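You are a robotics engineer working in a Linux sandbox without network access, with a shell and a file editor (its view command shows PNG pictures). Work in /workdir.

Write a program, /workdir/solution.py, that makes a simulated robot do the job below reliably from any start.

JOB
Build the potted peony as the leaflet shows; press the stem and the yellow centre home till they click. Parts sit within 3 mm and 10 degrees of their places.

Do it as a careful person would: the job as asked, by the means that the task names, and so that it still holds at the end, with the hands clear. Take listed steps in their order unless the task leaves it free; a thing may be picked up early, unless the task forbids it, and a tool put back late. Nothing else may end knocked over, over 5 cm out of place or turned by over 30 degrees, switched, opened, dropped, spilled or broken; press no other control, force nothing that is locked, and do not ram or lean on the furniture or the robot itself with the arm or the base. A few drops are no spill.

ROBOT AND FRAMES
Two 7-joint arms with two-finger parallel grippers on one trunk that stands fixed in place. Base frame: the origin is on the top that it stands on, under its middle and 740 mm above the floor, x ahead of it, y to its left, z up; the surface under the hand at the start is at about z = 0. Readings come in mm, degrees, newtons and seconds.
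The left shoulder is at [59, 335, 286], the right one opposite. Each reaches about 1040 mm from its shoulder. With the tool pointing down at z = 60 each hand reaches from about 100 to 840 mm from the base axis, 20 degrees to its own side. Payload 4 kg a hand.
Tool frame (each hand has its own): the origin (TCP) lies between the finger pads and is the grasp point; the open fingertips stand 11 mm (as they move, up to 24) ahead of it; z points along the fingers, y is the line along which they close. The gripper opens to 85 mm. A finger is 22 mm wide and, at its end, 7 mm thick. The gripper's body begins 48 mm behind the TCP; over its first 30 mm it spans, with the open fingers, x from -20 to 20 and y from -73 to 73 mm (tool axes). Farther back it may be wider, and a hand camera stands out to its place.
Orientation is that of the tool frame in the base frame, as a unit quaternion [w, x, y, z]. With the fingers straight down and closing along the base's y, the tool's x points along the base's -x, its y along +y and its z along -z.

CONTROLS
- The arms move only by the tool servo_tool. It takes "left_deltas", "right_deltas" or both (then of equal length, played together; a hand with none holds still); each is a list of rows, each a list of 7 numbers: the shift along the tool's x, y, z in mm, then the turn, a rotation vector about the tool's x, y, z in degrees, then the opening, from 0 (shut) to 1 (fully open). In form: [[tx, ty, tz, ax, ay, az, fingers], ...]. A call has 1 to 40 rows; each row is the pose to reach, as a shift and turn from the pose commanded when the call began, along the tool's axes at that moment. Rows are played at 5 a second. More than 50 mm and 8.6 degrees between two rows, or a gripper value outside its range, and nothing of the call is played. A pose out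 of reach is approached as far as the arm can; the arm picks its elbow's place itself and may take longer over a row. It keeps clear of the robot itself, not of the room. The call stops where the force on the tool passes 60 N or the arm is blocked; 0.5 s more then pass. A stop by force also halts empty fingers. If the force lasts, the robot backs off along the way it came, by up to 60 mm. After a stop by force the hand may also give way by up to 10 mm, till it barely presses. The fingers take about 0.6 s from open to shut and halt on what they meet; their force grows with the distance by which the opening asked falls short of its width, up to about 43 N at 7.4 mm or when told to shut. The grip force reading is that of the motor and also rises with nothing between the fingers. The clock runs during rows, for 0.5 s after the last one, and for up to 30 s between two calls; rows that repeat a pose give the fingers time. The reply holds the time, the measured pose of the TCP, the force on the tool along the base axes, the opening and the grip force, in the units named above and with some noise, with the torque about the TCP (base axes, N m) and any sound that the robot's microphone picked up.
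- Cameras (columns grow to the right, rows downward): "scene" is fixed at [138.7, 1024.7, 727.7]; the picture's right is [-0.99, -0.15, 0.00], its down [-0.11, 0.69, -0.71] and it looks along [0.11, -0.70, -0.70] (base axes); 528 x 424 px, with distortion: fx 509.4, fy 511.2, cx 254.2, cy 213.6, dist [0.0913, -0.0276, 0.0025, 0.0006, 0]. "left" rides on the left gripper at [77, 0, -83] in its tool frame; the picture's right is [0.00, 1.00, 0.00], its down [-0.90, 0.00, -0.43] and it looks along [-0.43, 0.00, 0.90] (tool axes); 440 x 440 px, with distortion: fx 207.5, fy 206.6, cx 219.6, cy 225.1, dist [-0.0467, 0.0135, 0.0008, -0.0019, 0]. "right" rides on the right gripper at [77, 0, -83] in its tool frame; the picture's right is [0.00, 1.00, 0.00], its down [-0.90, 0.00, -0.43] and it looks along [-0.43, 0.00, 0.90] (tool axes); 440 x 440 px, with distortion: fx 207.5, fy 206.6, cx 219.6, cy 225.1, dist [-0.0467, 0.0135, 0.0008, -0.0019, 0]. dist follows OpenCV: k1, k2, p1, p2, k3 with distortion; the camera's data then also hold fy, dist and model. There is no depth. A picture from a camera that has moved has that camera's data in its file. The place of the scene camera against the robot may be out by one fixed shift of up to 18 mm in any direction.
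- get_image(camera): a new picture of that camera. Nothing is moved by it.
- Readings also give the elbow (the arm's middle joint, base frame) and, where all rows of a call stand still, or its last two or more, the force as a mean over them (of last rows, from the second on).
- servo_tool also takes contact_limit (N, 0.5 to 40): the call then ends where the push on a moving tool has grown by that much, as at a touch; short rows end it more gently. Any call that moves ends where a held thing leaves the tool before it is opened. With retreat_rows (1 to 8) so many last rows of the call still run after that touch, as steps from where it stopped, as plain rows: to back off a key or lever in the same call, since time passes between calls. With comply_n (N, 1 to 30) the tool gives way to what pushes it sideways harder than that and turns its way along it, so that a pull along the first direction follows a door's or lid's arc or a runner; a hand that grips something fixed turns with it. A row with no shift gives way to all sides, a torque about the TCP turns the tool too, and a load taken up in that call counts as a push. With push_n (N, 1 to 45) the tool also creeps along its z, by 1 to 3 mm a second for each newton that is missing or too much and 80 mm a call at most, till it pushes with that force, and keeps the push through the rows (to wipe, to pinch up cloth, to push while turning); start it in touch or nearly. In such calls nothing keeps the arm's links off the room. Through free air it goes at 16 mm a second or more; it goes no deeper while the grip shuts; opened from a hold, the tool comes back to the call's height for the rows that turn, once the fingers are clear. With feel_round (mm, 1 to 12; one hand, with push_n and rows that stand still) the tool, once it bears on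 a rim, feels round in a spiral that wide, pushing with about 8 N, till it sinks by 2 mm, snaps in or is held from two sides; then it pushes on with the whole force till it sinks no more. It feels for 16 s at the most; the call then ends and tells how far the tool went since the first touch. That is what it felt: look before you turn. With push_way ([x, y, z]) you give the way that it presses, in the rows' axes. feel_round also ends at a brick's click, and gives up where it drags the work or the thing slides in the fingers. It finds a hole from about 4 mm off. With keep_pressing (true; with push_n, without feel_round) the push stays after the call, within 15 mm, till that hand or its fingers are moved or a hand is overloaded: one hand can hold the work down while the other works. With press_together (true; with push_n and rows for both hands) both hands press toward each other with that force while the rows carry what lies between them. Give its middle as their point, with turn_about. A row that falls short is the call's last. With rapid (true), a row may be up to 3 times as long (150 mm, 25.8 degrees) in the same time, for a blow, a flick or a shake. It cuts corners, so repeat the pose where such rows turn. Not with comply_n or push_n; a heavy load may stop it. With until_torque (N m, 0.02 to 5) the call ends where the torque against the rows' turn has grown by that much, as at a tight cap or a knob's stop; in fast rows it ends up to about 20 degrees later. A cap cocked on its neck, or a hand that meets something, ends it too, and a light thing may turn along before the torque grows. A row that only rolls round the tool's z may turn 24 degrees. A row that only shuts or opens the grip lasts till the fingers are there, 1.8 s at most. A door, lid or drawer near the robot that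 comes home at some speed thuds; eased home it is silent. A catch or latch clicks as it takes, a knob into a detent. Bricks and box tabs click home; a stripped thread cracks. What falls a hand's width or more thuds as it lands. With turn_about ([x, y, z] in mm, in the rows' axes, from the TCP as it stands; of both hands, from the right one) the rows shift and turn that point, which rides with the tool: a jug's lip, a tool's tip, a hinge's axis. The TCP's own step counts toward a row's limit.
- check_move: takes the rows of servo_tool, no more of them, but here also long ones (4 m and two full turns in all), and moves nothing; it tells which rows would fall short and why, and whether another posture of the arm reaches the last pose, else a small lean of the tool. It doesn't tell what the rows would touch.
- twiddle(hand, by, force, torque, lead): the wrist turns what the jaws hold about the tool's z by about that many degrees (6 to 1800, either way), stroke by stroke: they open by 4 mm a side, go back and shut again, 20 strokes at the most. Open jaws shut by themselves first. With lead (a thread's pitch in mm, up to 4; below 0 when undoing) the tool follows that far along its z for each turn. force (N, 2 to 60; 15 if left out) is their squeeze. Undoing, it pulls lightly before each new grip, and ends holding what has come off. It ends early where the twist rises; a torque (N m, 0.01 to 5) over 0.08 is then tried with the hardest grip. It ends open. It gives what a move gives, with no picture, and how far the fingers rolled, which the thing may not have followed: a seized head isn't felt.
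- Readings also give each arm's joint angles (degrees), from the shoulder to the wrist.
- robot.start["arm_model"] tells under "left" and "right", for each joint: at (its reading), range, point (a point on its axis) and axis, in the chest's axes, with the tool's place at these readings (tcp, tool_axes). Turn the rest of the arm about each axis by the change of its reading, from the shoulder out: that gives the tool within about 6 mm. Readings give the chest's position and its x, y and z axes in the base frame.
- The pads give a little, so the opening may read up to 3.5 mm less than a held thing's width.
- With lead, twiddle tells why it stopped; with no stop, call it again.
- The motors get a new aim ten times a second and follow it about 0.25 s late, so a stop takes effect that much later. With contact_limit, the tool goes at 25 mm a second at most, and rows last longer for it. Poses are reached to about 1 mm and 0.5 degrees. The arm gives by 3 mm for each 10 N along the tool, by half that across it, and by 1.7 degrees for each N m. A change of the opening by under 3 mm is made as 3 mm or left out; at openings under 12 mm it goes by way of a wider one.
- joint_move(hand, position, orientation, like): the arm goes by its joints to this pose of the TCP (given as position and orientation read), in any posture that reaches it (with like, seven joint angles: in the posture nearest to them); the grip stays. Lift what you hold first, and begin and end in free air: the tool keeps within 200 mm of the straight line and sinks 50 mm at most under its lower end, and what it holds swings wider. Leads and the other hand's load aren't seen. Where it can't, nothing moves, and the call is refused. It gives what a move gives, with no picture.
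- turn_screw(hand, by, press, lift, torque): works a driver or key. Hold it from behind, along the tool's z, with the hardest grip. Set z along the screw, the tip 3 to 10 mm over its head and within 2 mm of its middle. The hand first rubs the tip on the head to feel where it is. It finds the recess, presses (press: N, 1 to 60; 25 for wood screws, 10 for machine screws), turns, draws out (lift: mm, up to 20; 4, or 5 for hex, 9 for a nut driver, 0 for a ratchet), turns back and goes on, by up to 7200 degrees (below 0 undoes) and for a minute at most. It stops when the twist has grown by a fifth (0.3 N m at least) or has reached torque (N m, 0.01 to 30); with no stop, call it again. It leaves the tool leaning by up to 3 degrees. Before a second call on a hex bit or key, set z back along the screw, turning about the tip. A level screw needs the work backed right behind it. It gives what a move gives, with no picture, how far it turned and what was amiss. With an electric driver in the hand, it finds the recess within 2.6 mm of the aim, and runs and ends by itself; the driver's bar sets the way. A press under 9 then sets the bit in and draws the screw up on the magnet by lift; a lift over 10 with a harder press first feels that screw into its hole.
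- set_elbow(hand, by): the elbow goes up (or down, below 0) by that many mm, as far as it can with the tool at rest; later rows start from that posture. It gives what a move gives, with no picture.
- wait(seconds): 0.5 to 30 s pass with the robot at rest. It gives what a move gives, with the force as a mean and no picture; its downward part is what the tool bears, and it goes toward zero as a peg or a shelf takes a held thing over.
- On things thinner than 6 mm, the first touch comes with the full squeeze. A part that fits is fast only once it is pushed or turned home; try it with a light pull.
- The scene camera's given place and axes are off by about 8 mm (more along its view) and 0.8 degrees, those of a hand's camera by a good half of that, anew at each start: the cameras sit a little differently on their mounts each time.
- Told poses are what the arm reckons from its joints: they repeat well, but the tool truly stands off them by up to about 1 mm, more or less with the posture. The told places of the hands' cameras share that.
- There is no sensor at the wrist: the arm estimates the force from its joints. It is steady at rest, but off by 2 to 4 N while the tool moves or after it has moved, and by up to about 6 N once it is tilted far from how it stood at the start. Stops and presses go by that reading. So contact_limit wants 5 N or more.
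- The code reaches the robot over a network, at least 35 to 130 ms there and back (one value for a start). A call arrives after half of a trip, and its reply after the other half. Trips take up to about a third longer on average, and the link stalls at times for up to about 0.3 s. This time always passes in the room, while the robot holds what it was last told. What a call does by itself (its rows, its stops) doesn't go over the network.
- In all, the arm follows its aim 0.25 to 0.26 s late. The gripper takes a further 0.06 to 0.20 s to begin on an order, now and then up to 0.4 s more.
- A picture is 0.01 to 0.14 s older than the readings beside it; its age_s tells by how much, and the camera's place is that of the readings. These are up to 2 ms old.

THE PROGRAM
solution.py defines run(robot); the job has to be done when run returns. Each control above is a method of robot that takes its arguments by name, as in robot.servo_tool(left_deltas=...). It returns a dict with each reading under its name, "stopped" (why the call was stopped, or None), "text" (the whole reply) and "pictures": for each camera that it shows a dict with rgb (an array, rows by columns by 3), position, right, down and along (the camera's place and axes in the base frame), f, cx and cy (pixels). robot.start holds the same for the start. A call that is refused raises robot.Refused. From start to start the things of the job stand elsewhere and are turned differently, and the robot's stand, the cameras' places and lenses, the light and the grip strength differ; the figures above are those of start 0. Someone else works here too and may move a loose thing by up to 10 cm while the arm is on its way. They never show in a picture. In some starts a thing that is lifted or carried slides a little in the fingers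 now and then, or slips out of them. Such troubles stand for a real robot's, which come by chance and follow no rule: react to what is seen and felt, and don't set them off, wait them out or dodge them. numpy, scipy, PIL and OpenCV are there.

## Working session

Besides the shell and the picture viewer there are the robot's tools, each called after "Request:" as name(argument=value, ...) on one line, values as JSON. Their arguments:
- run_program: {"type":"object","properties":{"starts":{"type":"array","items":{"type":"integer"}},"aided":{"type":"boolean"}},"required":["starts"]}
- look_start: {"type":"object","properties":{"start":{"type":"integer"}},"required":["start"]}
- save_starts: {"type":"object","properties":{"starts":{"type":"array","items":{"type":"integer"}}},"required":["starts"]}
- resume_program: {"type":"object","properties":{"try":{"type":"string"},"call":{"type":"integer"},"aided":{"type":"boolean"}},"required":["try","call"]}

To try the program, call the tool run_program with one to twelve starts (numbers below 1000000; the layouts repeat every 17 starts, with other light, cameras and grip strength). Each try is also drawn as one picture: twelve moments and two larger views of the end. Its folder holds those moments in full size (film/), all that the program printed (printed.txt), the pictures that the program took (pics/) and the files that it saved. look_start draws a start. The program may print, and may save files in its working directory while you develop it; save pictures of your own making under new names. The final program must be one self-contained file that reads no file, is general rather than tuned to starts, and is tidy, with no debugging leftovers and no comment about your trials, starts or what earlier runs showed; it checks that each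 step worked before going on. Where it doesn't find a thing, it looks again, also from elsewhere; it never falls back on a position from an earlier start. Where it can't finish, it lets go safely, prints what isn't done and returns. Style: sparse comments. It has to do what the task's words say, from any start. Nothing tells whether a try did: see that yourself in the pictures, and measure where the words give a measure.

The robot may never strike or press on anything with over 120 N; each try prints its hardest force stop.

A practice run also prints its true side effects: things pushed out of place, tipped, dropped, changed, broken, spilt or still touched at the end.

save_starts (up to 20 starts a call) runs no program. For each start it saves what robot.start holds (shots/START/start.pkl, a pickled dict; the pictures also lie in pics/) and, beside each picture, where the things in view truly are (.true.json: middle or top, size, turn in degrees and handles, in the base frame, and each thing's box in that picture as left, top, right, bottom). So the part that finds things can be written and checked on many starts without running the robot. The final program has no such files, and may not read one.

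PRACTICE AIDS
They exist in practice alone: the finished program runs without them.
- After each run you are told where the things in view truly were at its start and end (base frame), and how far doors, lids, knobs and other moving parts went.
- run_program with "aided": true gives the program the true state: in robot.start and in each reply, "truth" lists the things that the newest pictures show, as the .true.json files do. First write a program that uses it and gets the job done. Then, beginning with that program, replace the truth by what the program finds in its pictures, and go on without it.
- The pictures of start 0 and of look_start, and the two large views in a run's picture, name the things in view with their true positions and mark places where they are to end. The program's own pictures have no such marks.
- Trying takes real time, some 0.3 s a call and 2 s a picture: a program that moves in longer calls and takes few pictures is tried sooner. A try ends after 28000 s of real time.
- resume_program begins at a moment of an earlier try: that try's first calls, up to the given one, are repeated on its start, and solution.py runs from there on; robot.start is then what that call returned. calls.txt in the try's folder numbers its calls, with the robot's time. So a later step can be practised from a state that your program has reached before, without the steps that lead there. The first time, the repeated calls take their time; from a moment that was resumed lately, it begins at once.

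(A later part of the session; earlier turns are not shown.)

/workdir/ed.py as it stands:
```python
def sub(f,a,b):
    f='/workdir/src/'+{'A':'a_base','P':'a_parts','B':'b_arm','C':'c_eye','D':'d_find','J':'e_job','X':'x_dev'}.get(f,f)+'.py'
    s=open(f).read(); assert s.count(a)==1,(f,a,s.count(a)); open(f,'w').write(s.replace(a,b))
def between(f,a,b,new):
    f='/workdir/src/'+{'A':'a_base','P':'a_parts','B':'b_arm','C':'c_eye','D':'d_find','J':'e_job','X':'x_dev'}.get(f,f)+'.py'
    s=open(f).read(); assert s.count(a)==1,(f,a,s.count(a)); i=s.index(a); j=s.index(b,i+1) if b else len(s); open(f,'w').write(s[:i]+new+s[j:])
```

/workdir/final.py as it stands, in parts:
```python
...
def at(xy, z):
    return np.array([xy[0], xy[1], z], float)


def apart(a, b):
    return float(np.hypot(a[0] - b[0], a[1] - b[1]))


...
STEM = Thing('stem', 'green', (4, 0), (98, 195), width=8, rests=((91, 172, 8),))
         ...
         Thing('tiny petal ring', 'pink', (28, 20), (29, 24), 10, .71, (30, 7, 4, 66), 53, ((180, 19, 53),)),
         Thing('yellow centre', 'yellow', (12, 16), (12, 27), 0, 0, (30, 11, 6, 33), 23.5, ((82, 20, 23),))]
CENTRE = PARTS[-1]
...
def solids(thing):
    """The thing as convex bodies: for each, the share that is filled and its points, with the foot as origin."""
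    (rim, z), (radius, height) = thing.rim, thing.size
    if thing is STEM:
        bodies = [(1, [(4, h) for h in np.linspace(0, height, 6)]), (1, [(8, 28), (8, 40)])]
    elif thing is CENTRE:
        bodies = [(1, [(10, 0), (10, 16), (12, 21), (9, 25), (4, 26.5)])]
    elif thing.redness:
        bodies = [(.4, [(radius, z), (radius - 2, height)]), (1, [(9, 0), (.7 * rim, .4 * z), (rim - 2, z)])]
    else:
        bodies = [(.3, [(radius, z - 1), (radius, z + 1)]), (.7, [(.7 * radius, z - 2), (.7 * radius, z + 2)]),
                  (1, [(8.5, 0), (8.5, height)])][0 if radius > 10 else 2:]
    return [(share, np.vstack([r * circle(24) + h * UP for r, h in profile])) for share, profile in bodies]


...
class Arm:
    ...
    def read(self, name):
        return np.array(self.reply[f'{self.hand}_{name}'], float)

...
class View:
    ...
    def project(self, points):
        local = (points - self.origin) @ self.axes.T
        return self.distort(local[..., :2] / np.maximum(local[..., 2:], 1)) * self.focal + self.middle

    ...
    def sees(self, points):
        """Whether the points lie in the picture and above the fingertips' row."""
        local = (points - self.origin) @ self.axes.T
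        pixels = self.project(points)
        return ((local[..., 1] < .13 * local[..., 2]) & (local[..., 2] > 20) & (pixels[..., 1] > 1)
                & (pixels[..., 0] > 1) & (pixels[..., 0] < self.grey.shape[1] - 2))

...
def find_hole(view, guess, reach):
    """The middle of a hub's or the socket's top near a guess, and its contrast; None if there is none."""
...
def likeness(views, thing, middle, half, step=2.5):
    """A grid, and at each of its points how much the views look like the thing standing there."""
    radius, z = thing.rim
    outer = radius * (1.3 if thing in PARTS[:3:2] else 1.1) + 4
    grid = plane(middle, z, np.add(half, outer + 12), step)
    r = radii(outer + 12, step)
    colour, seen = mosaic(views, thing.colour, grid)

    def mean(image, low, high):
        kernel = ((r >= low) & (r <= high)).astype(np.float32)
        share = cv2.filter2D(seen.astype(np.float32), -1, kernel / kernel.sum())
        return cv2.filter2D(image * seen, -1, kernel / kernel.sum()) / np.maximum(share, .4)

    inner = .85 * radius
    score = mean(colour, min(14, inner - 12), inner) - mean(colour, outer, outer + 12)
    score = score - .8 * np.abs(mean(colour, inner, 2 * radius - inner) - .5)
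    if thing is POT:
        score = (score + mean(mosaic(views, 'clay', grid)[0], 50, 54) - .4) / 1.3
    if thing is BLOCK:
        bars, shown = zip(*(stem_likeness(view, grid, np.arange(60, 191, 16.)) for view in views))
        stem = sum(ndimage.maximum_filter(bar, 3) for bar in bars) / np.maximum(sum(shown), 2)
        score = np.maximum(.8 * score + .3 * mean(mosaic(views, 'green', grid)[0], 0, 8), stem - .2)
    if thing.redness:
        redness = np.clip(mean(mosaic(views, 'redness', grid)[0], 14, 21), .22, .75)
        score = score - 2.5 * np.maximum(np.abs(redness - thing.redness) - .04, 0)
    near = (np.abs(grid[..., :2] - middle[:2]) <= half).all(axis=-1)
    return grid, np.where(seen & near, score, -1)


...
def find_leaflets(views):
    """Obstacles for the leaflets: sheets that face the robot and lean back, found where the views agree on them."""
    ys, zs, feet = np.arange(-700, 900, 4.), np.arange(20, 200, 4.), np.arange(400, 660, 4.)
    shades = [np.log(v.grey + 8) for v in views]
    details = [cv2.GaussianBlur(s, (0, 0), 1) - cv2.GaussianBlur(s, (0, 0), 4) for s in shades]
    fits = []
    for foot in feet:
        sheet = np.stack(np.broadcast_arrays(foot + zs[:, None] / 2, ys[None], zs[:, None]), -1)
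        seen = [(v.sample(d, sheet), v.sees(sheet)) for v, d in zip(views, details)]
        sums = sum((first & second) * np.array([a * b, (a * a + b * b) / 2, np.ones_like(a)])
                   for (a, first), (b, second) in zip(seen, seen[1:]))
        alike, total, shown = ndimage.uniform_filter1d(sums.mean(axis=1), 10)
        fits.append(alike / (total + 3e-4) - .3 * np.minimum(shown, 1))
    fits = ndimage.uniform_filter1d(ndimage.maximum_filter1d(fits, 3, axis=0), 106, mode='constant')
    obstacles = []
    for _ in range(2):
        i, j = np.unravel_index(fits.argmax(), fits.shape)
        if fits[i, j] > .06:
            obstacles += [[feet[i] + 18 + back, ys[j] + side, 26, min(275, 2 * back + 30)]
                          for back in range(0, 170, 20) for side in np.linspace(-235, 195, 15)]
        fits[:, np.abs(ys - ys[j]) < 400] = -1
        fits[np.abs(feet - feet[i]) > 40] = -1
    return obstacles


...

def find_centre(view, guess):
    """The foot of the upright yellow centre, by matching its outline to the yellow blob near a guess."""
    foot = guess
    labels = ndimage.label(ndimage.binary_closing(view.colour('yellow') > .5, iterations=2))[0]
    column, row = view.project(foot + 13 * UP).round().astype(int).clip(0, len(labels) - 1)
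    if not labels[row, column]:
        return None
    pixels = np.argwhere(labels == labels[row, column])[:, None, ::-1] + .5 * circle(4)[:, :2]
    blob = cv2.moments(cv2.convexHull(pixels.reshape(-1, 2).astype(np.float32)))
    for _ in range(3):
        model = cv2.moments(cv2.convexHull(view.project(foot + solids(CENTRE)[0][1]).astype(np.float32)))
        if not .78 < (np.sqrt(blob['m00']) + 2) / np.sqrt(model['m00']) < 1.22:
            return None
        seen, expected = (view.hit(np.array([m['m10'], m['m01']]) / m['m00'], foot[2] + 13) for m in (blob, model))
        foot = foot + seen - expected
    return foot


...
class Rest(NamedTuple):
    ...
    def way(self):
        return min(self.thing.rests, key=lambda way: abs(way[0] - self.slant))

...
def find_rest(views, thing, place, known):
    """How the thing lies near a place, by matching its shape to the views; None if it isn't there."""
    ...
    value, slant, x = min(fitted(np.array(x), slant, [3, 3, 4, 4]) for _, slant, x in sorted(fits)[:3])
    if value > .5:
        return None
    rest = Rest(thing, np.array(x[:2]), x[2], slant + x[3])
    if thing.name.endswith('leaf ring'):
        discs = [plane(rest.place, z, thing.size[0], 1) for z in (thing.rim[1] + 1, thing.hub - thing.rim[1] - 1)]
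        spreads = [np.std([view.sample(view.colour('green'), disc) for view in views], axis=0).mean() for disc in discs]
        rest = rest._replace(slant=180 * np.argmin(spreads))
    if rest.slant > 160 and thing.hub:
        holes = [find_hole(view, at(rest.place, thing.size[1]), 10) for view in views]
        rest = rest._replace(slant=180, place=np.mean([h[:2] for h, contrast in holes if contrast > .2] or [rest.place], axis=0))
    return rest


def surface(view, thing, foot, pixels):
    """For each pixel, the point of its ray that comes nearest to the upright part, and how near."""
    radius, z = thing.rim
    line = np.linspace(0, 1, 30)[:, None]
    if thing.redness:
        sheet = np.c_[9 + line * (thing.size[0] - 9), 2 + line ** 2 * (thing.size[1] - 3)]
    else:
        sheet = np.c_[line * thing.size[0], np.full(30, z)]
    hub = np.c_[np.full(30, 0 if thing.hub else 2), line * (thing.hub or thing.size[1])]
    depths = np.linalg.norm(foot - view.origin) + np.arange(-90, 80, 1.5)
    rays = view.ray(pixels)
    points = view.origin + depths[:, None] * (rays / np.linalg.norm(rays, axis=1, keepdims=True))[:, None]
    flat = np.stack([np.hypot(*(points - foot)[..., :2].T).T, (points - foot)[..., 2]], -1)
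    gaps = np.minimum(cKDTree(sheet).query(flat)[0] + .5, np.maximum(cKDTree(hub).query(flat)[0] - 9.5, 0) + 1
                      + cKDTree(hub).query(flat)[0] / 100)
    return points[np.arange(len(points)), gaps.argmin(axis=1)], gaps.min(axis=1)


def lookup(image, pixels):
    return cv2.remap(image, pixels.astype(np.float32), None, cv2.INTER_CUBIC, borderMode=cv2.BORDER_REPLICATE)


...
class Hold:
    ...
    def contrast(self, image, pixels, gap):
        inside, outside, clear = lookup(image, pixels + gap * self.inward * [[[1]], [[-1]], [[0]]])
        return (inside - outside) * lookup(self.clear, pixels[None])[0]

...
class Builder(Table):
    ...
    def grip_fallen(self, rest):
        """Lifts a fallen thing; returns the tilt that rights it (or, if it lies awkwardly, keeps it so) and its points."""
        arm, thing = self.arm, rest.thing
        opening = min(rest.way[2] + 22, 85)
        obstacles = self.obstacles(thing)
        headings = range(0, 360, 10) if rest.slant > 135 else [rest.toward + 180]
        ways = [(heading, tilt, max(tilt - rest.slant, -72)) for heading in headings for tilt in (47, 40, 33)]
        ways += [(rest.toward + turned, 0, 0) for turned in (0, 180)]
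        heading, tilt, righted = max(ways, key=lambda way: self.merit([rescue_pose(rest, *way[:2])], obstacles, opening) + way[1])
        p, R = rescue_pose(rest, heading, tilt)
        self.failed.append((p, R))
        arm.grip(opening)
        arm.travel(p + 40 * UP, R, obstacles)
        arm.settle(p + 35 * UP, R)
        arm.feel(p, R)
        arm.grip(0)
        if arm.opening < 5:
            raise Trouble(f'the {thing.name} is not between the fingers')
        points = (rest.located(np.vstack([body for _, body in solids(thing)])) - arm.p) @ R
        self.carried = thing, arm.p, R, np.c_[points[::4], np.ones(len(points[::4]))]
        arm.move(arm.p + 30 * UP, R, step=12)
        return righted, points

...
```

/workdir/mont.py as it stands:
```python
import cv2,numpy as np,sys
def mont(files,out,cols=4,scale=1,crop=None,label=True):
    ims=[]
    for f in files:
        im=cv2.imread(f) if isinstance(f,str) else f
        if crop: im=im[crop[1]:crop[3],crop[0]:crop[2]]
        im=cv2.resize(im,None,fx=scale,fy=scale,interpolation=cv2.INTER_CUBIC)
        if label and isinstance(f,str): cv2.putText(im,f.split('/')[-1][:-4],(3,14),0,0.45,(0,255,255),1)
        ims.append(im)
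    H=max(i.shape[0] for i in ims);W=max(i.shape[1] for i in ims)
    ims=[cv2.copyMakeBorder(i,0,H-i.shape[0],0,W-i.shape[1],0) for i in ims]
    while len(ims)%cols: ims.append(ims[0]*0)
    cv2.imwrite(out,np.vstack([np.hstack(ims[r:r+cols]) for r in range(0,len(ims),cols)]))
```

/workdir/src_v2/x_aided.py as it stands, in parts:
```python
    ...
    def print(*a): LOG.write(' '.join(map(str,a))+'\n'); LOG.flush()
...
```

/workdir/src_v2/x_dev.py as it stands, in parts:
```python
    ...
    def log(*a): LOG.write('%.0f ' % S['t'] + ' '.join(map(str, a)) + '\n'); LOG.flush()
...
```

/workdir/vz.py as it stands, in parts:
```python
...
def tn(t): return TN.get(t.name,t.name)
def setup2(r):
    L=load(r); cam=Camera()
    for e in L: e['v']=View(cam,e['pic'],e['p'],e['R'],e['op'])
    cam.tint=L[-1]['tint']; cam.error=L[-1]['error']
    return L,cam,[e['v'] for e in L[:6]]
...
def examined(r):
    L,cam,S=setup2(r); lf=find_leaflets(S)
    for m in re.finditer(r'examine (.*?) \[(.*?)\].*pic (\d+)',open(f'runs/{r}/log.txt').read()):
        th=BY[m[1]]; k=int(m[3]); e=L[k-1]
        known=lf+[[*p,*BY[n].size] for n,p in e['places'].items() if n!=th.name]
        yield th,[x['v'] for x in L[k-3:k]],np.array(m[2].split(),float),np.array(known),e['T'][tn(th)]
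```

Request:
run_program(starts=[204,205,207,208,211,214,215,216], aided=true)

```text
start 204: the program ran to its end; ended at 447 s after 343 calls; force stops 0; side effects: none; picture: runs/029_start204/film.png
truly, at the start (base frame, mm): mossy clay pot middle [349.0, 380.0, 41.0], turned -93.0 degrees; large leaf ring middle [403.0, 634.0, 11.0], turned -87.0 degrees; green stem sleeve middle [224.0, 341.0, 15.0], turned 153.0 degrees; small leaf ring middle [197.0, 136.0, 11.0], turned 89.0 degrees; green calyx middle [161.0, 355.0, 15.0], turned 33.0 degrees; large petal ring middle [565.0, 92.0, 13.0], turned 142.0 degrees; medium petal ring middle [378.0, 214.0, 14.0], turned -3.0 degrees; small petal ring middle [90.0, 595.0, 14.0], turned -110.0 degrees; tiny petal ring middle [177.0, 454.0, 12.0], turned -169.0 degrees; flower stem middle [417.0, 503.0, 104.0], turned -103.0 degrees; yellow flower centre middle [250.0, 263.0, 13.0], turned 38.0 degrees; drilled block middle [417.0, 503.0, 17.0], turned -103.0 degrees; peony leaflet middle [613.0, 424.0, 133.0], turned -91.0 degrees; teal succulent middle [350.0, -97.0, 25.0], turned -16.0 degrees; red berry cluster middle [428.0, -97.0, 26.0], turned 58.0 degrees; teal succulent middle [272.0, -97.0, 25.0], turned -90.0 degrees
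truly, at the end (base frame, mm): mossy clay pot middle [348.0, 380.0, 41.0], turned -93.0 degrees; large leaf ring middle [348.0, 380.0, 105.0], turned -174.0 degrees; green stem sleeve middle [348.0, 379.0, 131.0], turned -48.0 degrees; small leaf ring middle [344.0, 381.0, 157.0], turned 163.0 degrees; green calyx middle [349.0, 379.0, 183.0], turned 60.0 degrees; large petal ring middle [348.0, 381.0, 211.0], turned 103.0 degrees; medium petal ring middle [348.0, 380.0, 222.0], turned 99.0 degrees; small petal ring middle [348.0, 380.0, 232.0], turned -175.0 degrees; tiny petal ring middle [347.0, 379.0, 240.0], turned 169.0 degrees; yellow flower centre middle [348.0, 380.0, 253.0], turned 173.0 degrees; drilled board middle [350.0, -645.0, 9.0], turned -90.0 degrees; drilled block middle [417.0, 503.0, 17.0], turned -103.0 degrees; peony leaflet middle [613.0, 424.0, 133.0], turned -91.0 degrees; wreath ring middle [385.0, -391.0, 13.0], turned -90.0 degrees
The peony is built.

start 205: the program ran to its end; ended at 409 s after 338 calls; force stops 0; side effects: none; picture: runs/029_start205/film.png
truly, at the start (base frame, mm): mossy clay pot middle [342.0, 220.0, 41.0], turned -91.0 degrees; large leaf ring middle [486.0, 529.0, 11.0], turned 82.0 degrees; green stem sleeve middle [460.0, 226.0, 15.0], turned 14.0 degrees; small leaf ring middle [227.0, -122.0, 11.0], turned -103.0 degrees; green calyx middle [434.0, 394.0, 15.0], turned -175.0 degrees; large petal ring middle [395.0, -60.0, 13.0], turned 109.0 degrees; medium petal ring middle [223.0, 22.0, 14.0], turned 160.0 degrees; small petal ring middle [323.0, 466.0, 14.0], turned -84.0 degrees; tiny petal ring middle [95.0, 180.0, 12.0], turned 117.0 degrees; flower stem middle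 [309.0, 369.0, 104.0], turned -81.0 degrees; yellow flower centre middle [435.0, 295.0, 13.0], turned -74.0 degrees; peony leaflet middle [594.0, 220.0, 133.0], turned -90.0 degrees; drilled block middle [309.0, 369.0, 17.0], turned -81.0 degrees; red berry cluster middle [378.0, -247.0, 26.0], turned 58.0 degrees; teal succulent middle [300.0, -247.0, 25.0], turned -16.0 degrees; teal succulent middle [222.0, -247.0, 25.0], turned -90.0 degrees
truly, at the end (base frame, mm): mossy clay pot middle [341.0, 220.0, 41.0], turned -91.0 degrees; large leaf ring middle [342.0, 219.0, 105.0], turned -141.0 degrees; small leaf ring middle [344.0, 216.0, 157.0], turned -64.0 degrees; large petal ring middle [339.0, 220.0, 211.0], turned 169.0 degrees; medium petal ring middle [342.0, 220.0, 222.0], turned -153.0 degrees; small petal ring middle [342.0, 219.0, 232.0], turned -65.0 degrees; tiny petal ring middle [341.0, 219.0, 240.0], turned -161.0 degrees; yellow flower centre middle [341.0, 220.0, 253.0], turned -115.0 degrees; wreath ring middle [335.0, -541.0, 13.0], turned -90.0 degrees; peony leaflet middle [594.0, 220.0, 133.0], turned -90.0 degrees; drilled block middle [309.0, 369.0, 17.0], turned -81.0 degrees; drilled board middle [300.0, -795.0, 9.0], turned -90.0 degrees; pine cone middle [222.0, -323.0, 30.0], turned -53.0 degrees; cream rose middle [300.0, -323.0, 26.0], turned 21.0 degrees
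The peony is built.

start 207: the program ran to its end; ended at 532 s after 412 calls; force stops 0; side effects: none; picture: runs/029_start207/film.png
truly, at the start (base frame, mm): mossy clay pot middle [330.0, 380.0, 41.0], turned -92.0 degrees; large leaf ring middle [421.0, 630.0, 11.0], turned -89.0 degrees; green stem sleeve middle [479.0, 343.0, 15.0], turned 44.0 degrees; small leaf ring middle [158.0, 90.0, 11.0], turned 114.0 degrees; green calyx middle [299.0, 621.0, 15.0], turned -33.0 degrees; large petal ring middle [504.0, 48.0, 13.0], turned -11.0 degrees; medium petal ring middle [377.0, 214.0, 14.0], turned 59.0 degrees; small petal ring middle [210.0, 463.0, 14.0], turned 102.0 degrees; tiny petal ring middle [209.0, 346.0, 12.0], turned 59.0 degrees; flower stem middle [382.0, 491.0, 104.0], turned -112.0 degrees; yellow flower centre middle [119.0, 272.0, 13.0], turned -15.0 degrees; drilled block middle [382.0, 491.0, 17.0], turned -112.0 degrees; peony leaflet middle [632.0, 409.0, 133.0], turned -90.0 degrees; teal succulent middle [350.0, -97.0, 25.0], turned -16.0 degrees; red berry cluster middle [428.0, -97.0, 26.0], turned 58.0 degrees; teal succulent middle [272.0, -97.0, 25.0], turned -90.0 degrees
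truly, at the end (base frame, mm): mossy clay pot middle [330.0, 380.0, 41.0], turned -92.0 degrees; large leaf ring middle [329.0, 380.0, 105.0], turned 52.0 degrees; green stem sleeve middle [330.0, 379.0, 131.0], turned -138.0 degrees; small leaf ring middle [327.0, 378.0, 157.0], turned -159.0 degrees; large petal ring middle [328.0, 379.0, 211.0], turned -135.0 degrees; medium petal ring middle [330.0, 380.0, 222.0], turned 114.0 degrees; small petal ring middle [330.0, 380.0, 232.0], turned 79.0 degrees; tiny petal ring middle [330.0, 379.0, 240.0], turned -121.0 degrees; yellow flower centre middle [330.0, 380.0, 253.0], turned 105.0 degrees; drilled block middle [382.0, 491.0, 17.0], turned -112.0 degrees; drilled board middle [350.0, -645.0, 9.0], turned -90.0 degrees; peony leaflet middle [632.0, 409.0, 133.0], turned -90.0 degrees; wreath ring middle [385.0, -391.0, 13.0], turned -90.0 degrees
Again: the arm falls short
The peony is built.

start 208: the program ran to its end; ended at 800 s after 666 calls; force stops 0; side effects: none; picture: runs/029_start208/film.png
truly, at the start (base frame, mm): mossy clay pot middle [340.0, 199.0, 41.0], turned -91.0 degrees; large leaf ring middle [441.0, 616.0, 11.0], turned -173.0 degrees; green stem sleeve middle [193.0, 484.0, 15.0], turned -36.0 degrees; small leaf ring middle [183.0, 56.0, 11.0], turned 73.0 degrees; green calyx middle [294.0, 493.0, 15.0], turned 81.0 degrees; large petal ring middle [526.0, 66.0, 13.0], turned 77.0 degrees; medium petal ring middle [280.0, 372.0, 14.0], turned 51.0 degrees; small petal ring middle [280.0, 612.0, 14.0], turned -50.0 degrees; tiny petal ring middle [162.0, 602.0, 12.0], turned 25.0 degrees; flower stem middle [498.0, 398.0, 104.0], turned -83.0 degrees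; yellow flower centre middle [399.0, 403.0, 13.0], turned 3.0 degrees; drilled block middle [498.0, 398.0, 17.0], turned -83.0 degrees; red berry cluster middle [428.0, -97.0, 26.0], turned 58.0 degrees; teal succulent middle [350.0, -97.0, 25.0], turned -16.0 degrees; peony leaflet middle [644.0, 370.0, 133.0], turned -90.0 degrees; teal succulent middle [272.0, -97.0, 25.0], turned -90.0 degrees
truly, at the end (base frame, mm): mossy clay pot middle [342.0, 200.0, 41.0], turned -91.0 degrees; large leaf ring middle [343.0, 200.0, 105.0], turned -173.0 degrees; green stem sleeve middle [343.0, 200.0, 131.0], turned -128.0 degrees; small leaf ring middle [342.0, 203.0, 157.0], turned 109.0 degrees; green calyx middle [343.0, 200.0, 183.0], turned 22.0 degrees; large petal ring middle [345.0, 200.0, 211.0], turned 20.0 degrees; medium petal ring middle [343.0, 200.0, 222.0], turned 20.0 degrees; small petal ring middle [343.0, 200.0, 232.0], turned -128.0 degrees; tiny petal ring middle [343.0, 199.0, 240.0], turned -63.0 degrees; flower stem middle [342.0, 200.0, 152.0], turned -119.0 degrees; yellow flower centre middle [371.0, 414.0, 13.0], turned 41.0 degrees; drilled block middle [498.0, 398.0, 17.0], turned -83.0 degrees; peony leaflet middle [644.0, 370.0, 133.0], turned -90.0 degrees; drilled board middle [350.0, -645.0, 9.0], turned -90.0 degrees; wreath ring middle [385.0, -391.0, 13.0], turned -90.0 degrees
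Again: the medium petal ring is not where it was
Again: stopped in row 3 (left hand): the held thing left the tool; the commanded pose is now the measured one
Again: the yellow centre has moved or does not stand upright
Again: the yellow centre has moved or does not stand upright
Again: the yellow centre does not go over the tip
Again: the yellow centre does not go over the tip
Again: the yellow centre does not go over the tip
Again: the yellow centre is not between the fingers
Again: the yellow centre does not go over the tip
Again: the yellow centre does not go over the tip
Again: the yellow centre does not go over the tip
Not finished, as a step keeps failing. Not in place: yellow centre

start 211: the program ran to its end; ended at 432 s after 356 calls; force stops 0; side effects: none; picture: runs/029_start211/film.png
truly, at the start (base frame, mm): mossy clay pot middle [451.0, 118.0, 41.0], turned -128.0 degrees; large leaf ring middle [431.0, 386.0, 11.0], turned -98.0 degrees; green stem sleeve middle [481.0, 12.0, 15.0], turned 64.0 degrees; small leaf ring middle [118.0, -202.0, 11.0], turned -75.0 degrees; green calyx middle [307.0, 453.0, 15.0], turned -179.0 degrees; large petal ring middle [434.0, -89.0, 13.0], turned 177.0 degrees; medium petal ring middle [295.0, -47.0, 14.0], turned -6.0 degrees; small petal ring middle [125.0, 89.0, 14.0], turned -176.0 degrees; tiny petal ring middle [240.0, 119.0, 12.0], turned -77.0 degrees; flower stem middle [261.0, 273.0, 104.0], turned -126.0 degrees; yellow flower centre middle [52.0, 171.0, 13.0], turned -83.0 degrees; peony leaflet middle [648.0, 124.0, 133.0], turned -90.0 degrees; drilled block middle [261.0, 273.0, 17.0], turned -126.0 degrees
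truly, at the end (base frame, mm): mossy clay pot middle [452.0, 118.0, 41.0], turned -128.0 degrees; large leaf ring middle [452.0, 118.0, 105.0], turned -75.0 degrees; small leaf ring middle [456.0, 118.0, 157.0], turned -3.0 degrees; large petal ring middle [453.0, 117.0, 211.0], turned -43.0 degrees; medium petal ring middle [452.0, 118.0, 222.0], turned 41.0 degrees; small petal ring middle [452.0, 118.0, 232.0], turned -111.0 degrees; tiny petal ring middle [452.0, 118.0, 240.0], turned -79.0 degrees; yellow flower centre middle [452.0, 118.0, 253.0], turned 11.0 degrees; peony leaflet middle [648.0, 124.0, 133.0], turned -90.0 degrees; pine cone middle [272.0, -423.0, 30.0], turned -53.0 degrees; wreath ring middle [385.0, -641.0, 13.0], turned -90.0 degrees; cream rose middle [350.0, -423.0, 26.0], turned 21.0 degrees; teal succulent middle [428.0, -423.0, 25.0], turned 95.0 degrees; teal succulent middle [272.0, -347.0, 25.0], turned -90.0 degrees; drilled block middle [261.0, 273.0, 17.0], turned -126.0 degrees; drilled board middle [350.0, -385.0, 9.0], turned -90.0 degrees
The peony is built.

start 214: the program ran to its end; ended at 445 s after 353 calls; force stops 0; side effects: none; picture: runs/029_start214/film.png
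truly, at the start (base frame, mm): mossy clay pot middle [316.0, 320.0, 41.0], turned 83.0 degrees; large leaf ring middle [431.0, 636.0, 11.0], turned -103.0 degrees; green stem sleeve middle [183.0, 561.0, 15.0], turned 145.0 degrees; small leaf ring middle [191.0, 182.0, 11.0], turned -74.0 degrees; green calyx middle [264.0, 585.0, 15.0], turned -7.0 degrees; large petal ring middle [474.0, 57.0, 13.0], turned -91.0 degrees; medium petal ring middle [472.0, 287.0, 14.0], turned 69.0 degrees; small petal ring middle [173.0, 677.0, 14.0], turned 88.0 degrees; tiny petal ring middle [297.0, 442.0, 12.0], turned -164.0 degrees; flower stem middle [388.0, 494.0, 104.0], turned -76.0 degrees; yellow flower centre middle [209.0, 311.0, 13.0], turned -23.0 degrees; teal succulent middle [350.0, -97.0, 25.0], turned -16.0 degrees; red berry cluster middle [428.0, -97.0, 26.0], turned 58.0 degrees; teal succulent middle [272.0, -97.0, 25.0], turned -90.0 degrees; cream rose middle [350.0, -173.0, 26.0], turned 21.0 degrees; drilled board middle [350.0, -135.0, 9.0], turned -90.0 degrees
truly, at the end (base frame, mm): mossy clay pot middle [316.0, 319.0, 41.0], turned 83.0 degrees; large leaf ring middle [315.0, 319.0, 105.0], turned 23.0 degrees; small leaf ring middle [319.0, 319.0, 157.0], turned 4.0 degrees; green calyx middle [315.0, 319.0, 183.0], turned -52.0 degrees; large petal ring middle [317.0, 318.0, 211.0], turned -19.0 degrees; medium petal ring middle [316.0, 319.0, 222.0], turned -129.0 degrees; small petal ring middle [316.0, 319.0, 232.0], turned 25.0 degrees; tiny petal ring middle [315.0, 319.0, 240.0], turned -160.0 degrees; yellow flower centre middle [316.0, 319.0, 253.0], turned 166.0 degrees; drilled board middle [350.0, -645.0, 9.0], turned -90.0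 degrees; drilled block middle [388.0, 494.0, 17.0], turned -76.0 degrees; peony leaflet middle [644.0, 370.0, 133.0], turned -90.0 degrees; wreath ring middle [385.0, -391.0, 13.0], turned -90.0 degrees
The peony is built.

start 215: the program ran to its end; ended at 484 s after 378 calls; force stops 0; side effects: none; picture: runs/029_start215/film.png
truly, at the start (base frame, mm): mossy clay pot middle [381.0, 360.0, 41.0], turned -160.0 degrees; large leaf ring middle [377.0, 645.0, 11.0], turned 159.0 degrees; green stem sleeve middle [133.0, 256.0, 15.0], turned 7.0 degrees; small leaf ring middle [265.0, 30.0, 11.0], turned 99.0 degrees; green calyx middle [187.0, 538.0, 15.0], turned 106.0 degrees; large petal ring middle [476.0, 35.0, 13.0], turned 178.0 degrees; medium petal ring middle [401.0, 177.0, 14.0], turned -3.0 degrees; small petal ring middle [79.0, 619.0, 14.0], turned -139.0 degrees; tiny petal ring middle [248.0, 290.0, 12.0], turned 172.0 degrees; flower stem middle [301.0, 502.0, 104.0], turned -85.0 degrees; yellow flower centre middle [509.0, 251.0, 13.0], turned 13.0 degrees; drilled block middle [301.0, 502.0, 17.0], turned -85.0 degrees; teal succulent middle [350.0, -97.0, 25.0], turned -16.0 degrees; red berry cluster middle [428.0, -97.0, 26.0], turned 58.0 degrees; teal succulent middle [272.0, -97.0, 25.0], turned -90.0 degrees; peony leaflet middle [639.0, 343.0, 133.0], turned -90.0 degrees
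truly, at the end (base frame, mm): mossy clay pot middle [381.0, 361.0, 41.0], turned -160.0 degrees; large leaf ring middle [381.0, 362.0, 105.0], turned -123.0 degrees; small leaf ring middle [380.0, 365.0, 157.0], turned 110.0 degrees; large petal ring middle [381.0, 360.0, 211.0], turned -100.0 degrees; medium petal ring middle [381.0, 361.0, 222.0], turned 106.0 degrees; small petal ring middle [381.0, 361.0, 232.0], turned 143.0 degrees; tiny petal ring middle [382.0, 361.0, 240.0], turned -23.0 degrees; yellow flower centre middle [381.0, 361.0, 253.0], turned -121.0 degrees; drilled board middle [350.0, -645.0, 9.0], turned -90.0 degrees; peony leaflet middle [639.0, 343.0, 133.0], turned -90.0 degrees; drilled block middle [301.0, 502.0, 17.0], turned -85.0 degrees; wreath ring middle [385.0, -391.0, 13.0], turned -90.0 degrees
Again: the small leaf ring has moved or does not stand upright
Again: the small leaf ring is not where it was
The peony is built.

start 216: the program ran to its end; ended at 422 s after 347 calls; force stops 0; side effects: none; picture: runs/029_start216/film.png
truly, at the start (base frame, mm): mossy clay pot middle [345.0, 251.0, 41.0], turned 180.0 degrees; large leaf ring middle [401.0, 505.0, 11.0], turned -112.0 degrees; green stem sleeve middle [347.0, 148.0, 15.0], turned -140.0 degrees; small leaf ring middle [266.0, -72.0, 11.0], turned -8.0 degrees; green calyx middle [294.0, 352.0, 15.0], turned -101.0 degrees; large petal ring middle [450.0, 15.0, 13.0], turned 172.0 degrees; medium petal ring middle [222.0, 105.0, 14.0], turned 92.0 degrees; small petal ring middle [169.0, 459.0, 14.0], turned -34.0 degrees; tiny petal ring middle [214.0, 235.0, 12.0], turned 14.0 degrees; flower stem middle [478.0, 327.0, 104.0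], turned -118.0 degrees; yellow flower centre middle [464.0, 172.0, 13.0], turned -157.0 degrees; teal succulent middle [350.0, -197.0, 25.0], turned -16.0 degrees; red berry cluster middle [428.0, -197.0, 26.0], turned 58.0 degrees; teal succulent middle [272.0, -197.0, 25.0], turned -90.0 degrees; drilled board middle [350.0, -235.0, 9.0], turned -90.0 degrees; cream rose middle [350.0, -273.0, 26.0], turned 21.0 degrees
truly, at the end (base frame, mm): mossy clay pot middle [345.0, 251.0, 41.0], turned 180.0 degrees; large leaf ring middle [345.0, 251.0, 105.0], turned -92.0 degrees; small leaf ring middle [348.0, 254.0, 157.0], turned 40.0 degrees; large petal ring middle [344.0, 249.0, 211.0], turned -116.0 degrees; medium petal ring middle [345.0, 251.0, 222.0], turned 149.0 degrees; small petal ring middle [345.0, 251.0, 232.0], turned -86.0 degrees; tiny petal ring middle [344.0, 251.0, 240.0], turned 177.0 degrees; yellow flower centre middle [345.0, 251.0, 253.0], turned -15.0 degrees; drilled block middle [478.0, 327.0, 17.0], turned -118.0 degrees; wreath ring middle [385.0, -491.0, 13.0], turned -90.0 degrees; drilled board middle [350.0, -745.0, 9.0], turned -90.0 degrees; peony leaflet middle [638.0, 289.0, 133.0], turned -90.0 degrees
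The peony is built.
```

```bash
cd /workdir; grep -v heading runs/029_start208/log.txt | grep -A75 'picked tiny' | cut -c1-170; echo; grep -B7 -A6 'falls short' runs/029_start207/log.txt | cut -c1-220
```

```text
373 picked tiny petal ring [162.  601.5] w 53.6 tilt 30 foot [11.   0.  25.1] pic 62
380   follow 0.50 [0. 0. 0. 0. 0.]
380   stem [342.8 199.4] pic 64
383   follow 0.35 [0. 0. 0. 0. 0.]
388   feel False short 0.5 z 263.7 thread
391   threaded False
392   mounted True
404   feel False short -0.4 z 35.5 pick
407 picked yellow centre [399.8 402.9] w 23.6 tilt 30 foot [10.9  0.  34.9] pic 69
408   !! [387.2, 377.3, 119.2] 0.0 stopped in row 3 (left hand): the held thing left the tool; the commanded pose is now the measured one []
408 PRINT Again: stopped in row 3 (left hand): the held thing left the tool; the commanded pose is now the measured one
427   set_elbow 101 [-36.  43. -94.  98.  43.  93.  -3.] -> [-16.  16. -41.  99.  15.  75.  30.] rise 94 shift 0.2 dt 2.5
441   examine yellow centre [370.  417.5] (array([371.5, 418.4]), -11, 13) pic 78 [([370.0, 419.0, 15.0], 145)]
446 PRINT Again: the yellow centre has moved or does not stand upright
457 PRINT Again: the yellow centre has moved or does not stand upright
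473   feel False short -0.5 z 35.4 pick
475 picked yellow centre [370.6 417.8] w 23.9 tilt 30 foot [11.   0.  34.4] pic 85
480   follow 0.43 [0. 0. 0. 0. 0.]
480   stem [342.8 199.4] pic 87
483   follow 0.45 [ 0.1  0.2 -0.1 -0.1 -0.2]
487   feel True short 14.3 z 284.6 thread
488   follow 0.43 [ 0.1  0.2 -0.1 -0.1 -0.2]
493   feel True short 13.6 z 283.9 thread
494   follow 0.51 [ 0.1  0.2 -0.1 -0.1 -0.2]
498   feel True short 14.3 z 284.6 thread
500 PRINT Again: the yellow centre does not go over the tip
507   feel True short 4.6 z 34.9 let_go
521   feel False short -0.0 z 35.9 pick
524 picked yellow centre [370.5 422.9] w 22.8 tilt 30 foot [11.4  0.  35.1] pic 93
529   follow 0.31 [0. 0. 0. 0. 0.]
529   stem [343.2 199.5] pic 95
531   follow 0.33 [0. 0. 0. 0. 0.]
535   feel True short 14.4 z 285.5 thread
536   follow 0.35 [0. 0. 0. 0. 0.]
541   feel True short 14.5 z 285.6 thread
542   follow 0.34 [0. 0. 0. 0. 0.]
546   feel True short 14.1 z 285.2 thread
548 PRINT Again: the yellow centre does not go over the tip
554   feel True short 4.9 z 36.0 let_go
559   joint_move [-18.1   1.8   0.   96.7   0.   81.5   0. ] [368.4 430.5 350.3]
559    -> [-26.0, 1.9, -8.1, 96.6, 0.3, 81.3, -0.2]
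575   feel False short -0.2 z 35.7 pick
578 picked yellow centre [370.9 422.2] w 23.2 tilt 30 foot [11.4  0.  34.6] pic 101
583   follow 0.40 [0. 0. 0. 0. 0.]
583   stem [343.1 199.2] pic 103
585   follow 0.37 [0. 0. 0. 0. 0.]
589   feel True short 14.7 z 285.4 thread
590   follow 0.38 [0. 0. 0. 0. 0.]
595   feel True short 14.5 z 285.2 thread
596   follow 0.42 [0. 0. 0. 0. 0.]
600   feel True short 14.3 z 285.0 thread
602 PRINT Again: the yellow centre does not go over the tip
605   !! [368.5, 428.7, 79.5] 0.0 stopped in row 14 (left hand): the held thing left the tool; the commanded pose is now the measured one []
626   set_elbow 67 [-34.  36. -85.  96.  36.  88.   1.] -> [-10.  16. -35.  97.  13.  77.  28.] rise 62 shift 0.5 dt 2.4
640   examine yellow centre [375.  422.5] (array([376.2, 422.3]), 10, 5) pic 115 [([376.0, 423.0, 13.0], 180)]
650   feel False short 0.2 z 36.1 pick
651 PRINT Again: the yellow centre is not between the fingers
669   feel False short 0.4 z 36.3 pick
671 picked yellow centre [377.1 418.7] w 20.7 tilt 30 foot [11.6  0.  36.6] pic 120
676   follow 0.23 [0. 0. 0. 0. 0.]
676   stem [343.1 199.7] pic 122
679   follow 0.21 [0. 0. 0. 0. 0.]
684   feel True short 15.2 z 287.7 thread
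685   follow 0.20 [0. 0. 0. 0. 0.]
689   feel True short 15.0 z 287.5 thread
690   follow 0.28 [-0.7 -0.3  1.3 -4.1 -2.3]
695   feel True short 14.0 z 287.7 thread
696 PRINT Again: the yellow centre does not go over the tip
703   feel True short 5.5 z 38.0 let_go
718   feel False short -1.0 z 34.9 pick
720 picked yellow centre [375.7 416.9] w 23.2 tilt 30 foot [10.9  0.  33.9] pic 128
725   follow 0.26 [0. 0. 0. 0. 0.]
725   stem [343.2 199.8] pic 130
728   follow 0.28 [0. 0. 0. 0. 0.]
733   feel True short 14.6 z 284.4 thread
734   follow 0.29 [0. 0. 0. 0. 0.]

422   ?? ['left hand out of reach, approached as far as the arm can: row 1']
422   ?? ['left hand out of reach, approached as far as the arm can: row 1 (row 1: joint 1, 6 at its end (1 is at the shoulder); short by 16.0 mm and 3.0 degrees']
422   set_elbow 86 [-175.  -40.  -97.  105.  -37.  118.    7.] -> [-175.  -40.  -97.  105.  -37.  118.    7.] rise 0 shift 0.2 dt 0.9
423   ?? ['left hand out of reach, approached as far as the arm can: row 1']
424   ?? ['left hand out of reach, approached as far as the arm can: row 1 (row 1: joint 1, 6 at its end (1 is at the shoulder); short by 13.0 mm and 2.0 degrees']
424   set_elbow 86 [-175.  -40.  -96.  105.  -38.  118.    6.] -> [-175.  -40.  -96.  105.  -38.  118.    6.] rise 0 shift 0.1 dt 0.9
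425   ?? ['left hand out of reach, approached as far as the arm can: row 1']
425 PRINT Again: the arm falls short
427   set_elbow 52 [-160.  -36. -115.   96.  -16.  111.   26.] -> [-174.  -28. -140.   96.  -11.  107.   11.] rise 36 shift 0.1 dt 1.6
438   feel True short 5.2 z 27.2 let_go
439   grip 62 61.5 [ 149.    3.   27. -277.   45.] [-107.  -54. -153.  143.   22.   23.   22.]
443   joint_move [ -2.4 -23.2   0.  115.7   0.   87.5   0. ] [208.3 336.2 349.5]
443    -> [-2.5, -23.1, 0.1, 115.6, 0.2, 87.6, 0.4]
450   heading rel -256 room 0 clear -14
```

```bash
cd /workdir; cat > w27.py <<'E'
from vz import *
from mont import mont
import sys
ims=[]
for r,ks in eval(sys.argv[1]):
    L,cam,S=setup2(r)
    for k in ks:
        e=L[k]; v=e['v']; t={x['name']:x for x in e['truth'] or []}.get(tn(CENTRE)) or e['T'][tn(CENTRE)]
        c=np.array(t['centre'],float); px=v.project(c); s=24*207/np.linalg.norm(c-v.origin)
        M=np.array([[s/90,0,px[0]-s],[0,s/90,px[1]-s]])
        im=cv2.warpAffine(v.rgb[...,::-1].astype(np.uint8),M,(180,180),flags=cv2.INTER_CUBIC|cv2.WARP_INVERSE_MAP)
        im=(im*(200/np.percentile(im,95))).clip(0,255).astype(np.uint8)
        cv2.putText(im,'%d t%d %s'%(k,t['tilt'],e['tag'][:5]),(2,12),0,.45,(255,0,0),1); ims.append(im)
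    del L,S
mont(ims,'v/a.png',cols=8,label=False)
E
python3 w27.py "[('029_start208',[66,67,68,75,76,77,82,83,84,90,91,92,112,113,114,115,116,118,119]),('027_start220',[78,79,80,82,83])]"
```

```text
/workdir/w27.py:12: RuntimeWarning: divide by zero encountered in scalar divide
  im=(im*(200/np.percentile(im,95))).clip(0,255).astype(np.uint8)
/workdir/w27.py:12: RuntimeWarning: invalid value encountered in multiply
  im=(im*(200/np.percentile(im,95))).clip(0,255).astype(np.uint8)
/workdir/w27.py:12: RuntimeWarning: invalid value encountered in cast
  im=(im*(200/np.percentile(im,95))).clip(0,255).astype(np.uint8)
```

View /workdir/v/a.png

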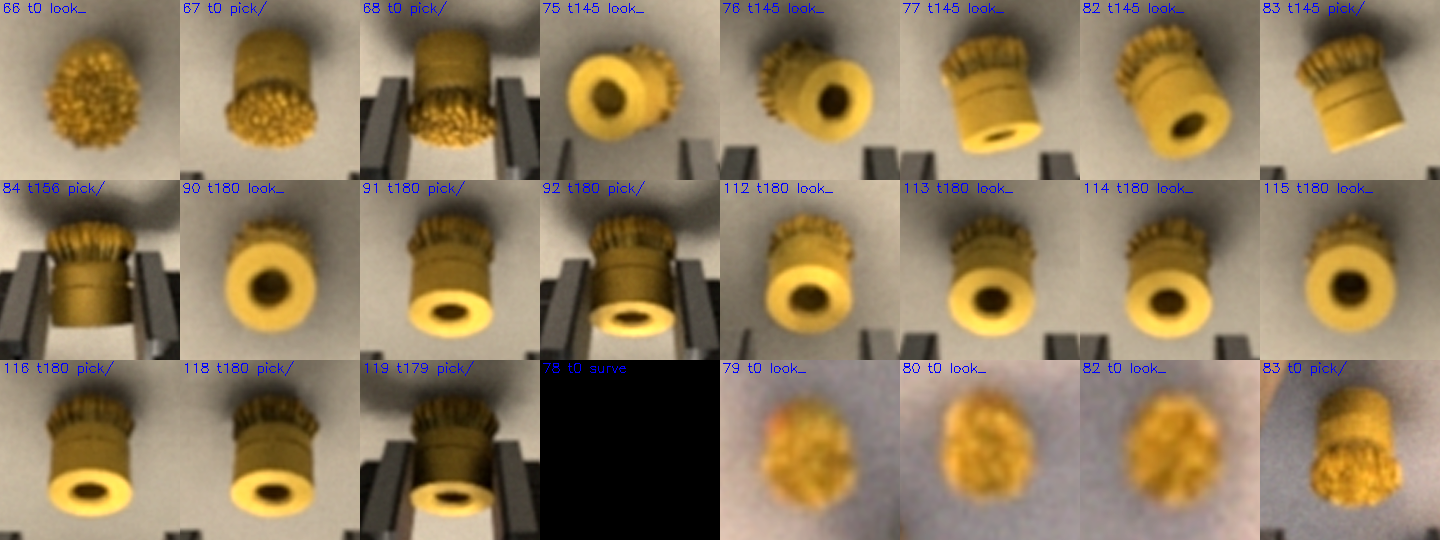

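```bash
cd /workdir; cat > w23.py <<'E'
from vz import *
import glob,sys,os
runs=sorted(os.path.basename(os.path.dirname(f)) for pat in sys.argv[1:] for f in glob.glob(f'runs/{pat}*/log.pkl'))
R={}
for r in runs:
    L,cam,S=setup2(r); out=[]
    for e in L:
        t={x['name']:x for x in e['truth'] or []}.get(tn(CENTRE))
        if t and t['centre'][2]<17 and apart(e['p'],t['centre'])<90 and e['op']>30 and e['tag'].startswith('look') and e['v'].sees(at(t['centre'],25)[None])[0]:
            R.setdefault(round(t['tilt']/10)*10,[]).append(find_hole(e['v'],at(t['centre'],25),14)[1])
    del L,S
for k,v in R.items(): print(k,len(v),np.sort(v)[::-1].round(2)[:14], 'min %.2f'%min(v))
E
python3 w23.py 029 028 027 023 022 021 020 019 018 017
```

```text
0 86 [0.24 0.22 0.21 0.21 0.21 0.21 0.21 0.2  0.19 0.19 0.19 0.18 0.17 0.17] min 0.00
80 6 [0.27 0.26 0.23 0.21 0.   0.  ] min 0.00
90 3 [0.23 0.22 0.  ] min 0.00
140 3 [1.22 0.97 0.87] min 0.87
180 6 [1.56 1.5  1.38 1.3  1.25 1.19] min 1.19
```

```bash
cd /workdir; cat > t.py <<'E'
from ed import *
sub('D','''def find_centre(view, guess):''','''def bore_up(view, place):
    """Whether the yellow centre near a place shows its bore, as it does upside down."""
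    return find_hole(view, at(place, 25), 14)[1] > .55


def find_centre(view, guess):''')
sub('D',"    if not labels[row, column]:","    if not labels[row, column] or bore_up(view, guess):")
sub('D',"""        if thing.redness:
            colour = np.maximum(colour, ndimage""","""        if thing.colour != 'green':
            colour = np.maximum(colour, ndimage""")
sub('D',"""    fits = []
    for slant in [way[0] for way in thing.rests] + ([] if thing is STEM else [0]):
""","""    fits, slants = [], [way[0] for way in thing.rests] + ([] if thing is STEM else [0])
    if thing is CENTRE:
        inverted = sum(bore_up(view, middle) for view in views) > 1
        slants = [slant for slant in slants if (slant > 120) == inverted]
    for slant in slants:
""")
sub('D',"""    if rest.slant > 160 and thing.hub:
""","""    if rest.slant > 165:
""")
sub('P',"23.5, ((82, 20, 23),))]","23.5,\n               ((82, 20, 23), (145, 8, 20), (180, 7, 20)))]")
sub('J',"""        headings = range(0, 360, 10) if rest.slant > 135 else [rest.toward + 180]
        ways = [(heading, tilt, max(tilt - rest.slant, -72)) for heading in headings for tilt in (47, 40, 33)]
""","""        headings = range(0, 360, 10) if rest.slant > 165 else [rest.toward + 180]
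        flattest = -72 if thing.size[0] > 27 else -60
        ways = [(heading, tilt, max(tilt - rest.slant, flattest)) for heading in headings for tilt in (47, 40, 33)]
""")
sub('D',"""    radius, z = thing.rim
    line = np""","""    line = np""")
sub('D',"np.full(30, z)]\n    hub","np.full(30, thing.rim[1])]\n    hub")
sub('D',"inside, outside, clear = lookup(image, pixels + gap * self.inward * [[[1]], [[-1]], [[0]]])","inside, outside = lookup(image, pixels + gap * self.inward * [[[1]], [[-1]]])")
E
python3 t.py; cat > t.py <<'E'
from vz import *
import glob,os
for r in ['029_start208','027_start220']+[os.path.basename(os.path.dirname(f)) for f in sorted(glob.glob('runs/0[12]*/log.txt')) if 'examine yellow' in open(f).read()][:-2]:
    for th,V,P,known,t in examined(r):
        if th is CENTRE:
            x=find_rest(V,th,P,known); print(r,x and (x.place.round(1),round(x.toward),round(x.slant)),t['centre'],t['tilt'])
near=[]
for r in [os.path.basename(os.path.dirname(f)) for f in sorted(glob.glob('runs/02[789]*/log.txt'))]:
    L,cam,S=setup2(r)
    for e in L:
        t={x['name']:x for x in e['truth'] or []}.get(tn(CENTRE))
        if t and e['built']==8 and e['tag'].startswith('pick') and e['op']>30 and t['tilt']<10: near.append(find_hole(e['v'],at(t['centre'],25),14)[1])
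print(np.sort(near).round(2))
E
python3 t.py; grep -B22 -A14 'falls short' runs/029_start207/log.txt | cut -c1-200 | grep -v '??'
```

```text
029_start208 (array([370.8, 419.5]), 132, 145) [370.0, 419.0, 15.0] 145
029_start208 (array([376.3, 422.5]), 6, 180) [376.0, 423.0, 13.0] 180
027_start220 (array([289.8, 451.3]), 4, 0) [289.0, 451.0, 13.0] 0
016_start38 (array([399.6, 403.4]), 1, 2) [399.0, 403.0, 13.0] 0
016_start38 (array([170.8, 609.3]), 204, 79) [172.0, 609.0, 12.0] 80
016_start43 (array([256. , 203.6]), 3, 0) [257.0, 203.0, 13.0] 0
016_start43 (array([213.1, 207.9]), 0, 0) [214.0, 208.0, 13.0] 0
018_start38 (array([478.2, 507.8]), 123, 82) [399.0, 403.0, 13.0] 0
018_start38 (array([478.6, 511.6]), 8, 0) [399.0, 403.0, 13.0] 0
018_start43 (array([263.9,  36. ]), 33, 82) [264.0, 35.0, 12.0] 84
018_start43 (array([261.4,  36.3]), 36, 83) [262.0, 36.0, 12.0] 84
018_start43 (array([299.2, -30.9]), 8, 0) [301.0, -31.0, 13.0] 0
019_start43 (array([327.2,  95.1]), 232, 82) [328.0, 95.0, 12.0] 86
019_start43 (array([299.1, -29. ]), 9, 2) [300.0, -29.0, 13.0] 0
[0.   0.   0.   0.   0.   0.   0.   0.   0.   0.   0.   0.   0.   0.14 0.16 0.16 0.16 0.17 0.17 0.17 0.18 0.18 0.18 0.19]
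415   follow 0.59 [0. 0. 0. 0. 0.]
415   stem [329.9 381. ] pic 63
416   set_elbow 80 [-175.  -39.  -97.  105.  -32.  117.   11.] -> [-175.  -39.  -97.  105.  -32.  117.   11.] rise 0 shift 0.1 dt 0.8
418   set_elbow 83 [-175.  -39.  -96.  105.  -34.  118.   10.] -> [-175.  -39.  -96.  105.  -34.  118.   10.] rise 0 shift 0.0 dt 0.9
418   follow 0.59 [0. 0. 0. 0. 0.]
419   set_elbow 82 [-175.  -39.  -97.  105.  -35.  118.    8.] -> [-175.  -39.  -97.  105.  -35.  118.    8.] rise -0 shift 0.0 dt 0.8
421   set_elbow 85 [-175.  -40.  -97.  105.  -36.  118.    7.] -> [-175.  -40.  -97.  105.  -36.  118.    7.] rise 0 shift 0.2 dt 0.8
422   set_elbow 86 [-175.  -40.  -97.  105.  -37.  118.    7.] -> [-175.  -40.  -97.  105.  -37.  118.    7.] rise 0 shift 0.2 dt 0.9
424   set_elbow 86 [-175.  -40.  -96.  105.  -38.  118.    6.] -> [-175.  -40.  -96.  105.  -38.  118.    6.] rise 0 shift 0.1 dt 0.9
425 PRINT Again: the arm falls short
427   set_elbow 52 [-160.  -36. -115.   96.  -16.  111.   26.] -> [-174.  -28. -140.   96.  -11.  107.   11.] rise 36 shift 0.1 dt 1.6
438   feel True short 5.2 z 27.2 let_go
439   grip 62 61.5 [ 149.    3.   27. -277.   45.] [-107.  -54. -153.  143.   22.   23.   22.]
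443   joint_move [ -2.4 -23.2   0.  115.7   0.   87.5   0. ] [208.3 336.2 349.5]
443    -> [-2.5, -23.1, 0.1, 115.6, 0.2, 87.6, 0.4]
450   heading rel -256 room 0 clear -14
450   heading rel -280 room 4 clear 10
465   feel False short -1.0 z 25.8 pick
466   grip 0 53.5 [ 149.    3.   26. -277.   45.] [ 46.  53. -15. 142.  56.  44. -26.]
468 picked tiny petal ring [209.4 345.1] w 53.5 tilt 45 foot [12.9  0.  24.2] pic 67
468   heading rel -104 room 21 clear 107
478   follow 0.55 [0. 0. 0. 0. 0.]
478   stem [329.9 379.9] pic 69
482   follow 0.56 [0. 0. 0. 0. 0.]
```

```bash
cd /workdir; grep -B16 -m1 '^415' runs/029_start207/log.txt | cut -c1-200; grep -l 'at its end' runs/02*/log.txt
```

```text
377   threaded True
377   heading rel -256 room 0 clear -15
377   heading rel -280 room 4 clear 10
390   set_elbow 56 [ -93.  -54. -133.  142.   -6.   28.   57.] -> [-117.  -45. -166.  144.   39.   33.    4.] rise 55 shift 0.6 dt 2.7
398   feel False short -0.1 z 26.7 pick
399   grip 0 53.5 [ 148.    3.   27. -276.   45.] [-111.  -52. -158.  143.   31.   24.   12.]
400 picked tiny petal ring [208.6 345. ] w 53.5 tilt 45 foot [13.4  0.  24.8] pic 61
400   heading rel -104 room 21 clear 107
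407   set_elbow 42 [-158.  -33. -117.  104.  -10.  103.   29.] -> [-170.  -25. -139.  104.   -6.  101.   16.] rise 28 shift 0.1 dt 1.5
410   set_elbow 97 [-175.  -42.  -92.  108.  -26.  118.   24.] -> [-175.  -42.  -92.  108.  -26.  118.   23.] rise 1 shift 0.1 dt 0.9
411   ?? ['left hand out of reach, approached as far as the arm can: row 1']
412   ?? ['left hand out of reach, approached as far as the arm can: row 1 (row 1: joint 1, 6 at its end (1 is at the shoulder); short by 10.0 mm and 5.0 degrees']
412   set_elbow 96 [-176.  -42.  -91.  108.  -27.  118.   23.] -> [-176.  -42.  -91.  108.  -27.  118.   23.] rise 0 shift 0.1 dt 0.8
413   ?? ['left hand out of reach, approached as far as the arm can: row 1']
414   ?? ['left hand out of reach, approached as far as the arm can: row 1 (row 1: joint 1, 6 at its end (1 is at the shoulder); short by 12.0 mm and 1.0 degrees']
414   set_elbow 82 [-176.  -39.  -96.  106.  -30.  118.   15.] -> [-176.  -39.  -96.  106.  -30.  118.   15.] rise -1 shift 0.2 dt 0.8
415   ?? ['left hand out of reach, approached as far as the arm can: row 1']
runs/023_start59/log.txt
runs/029_start207/log.txt
```

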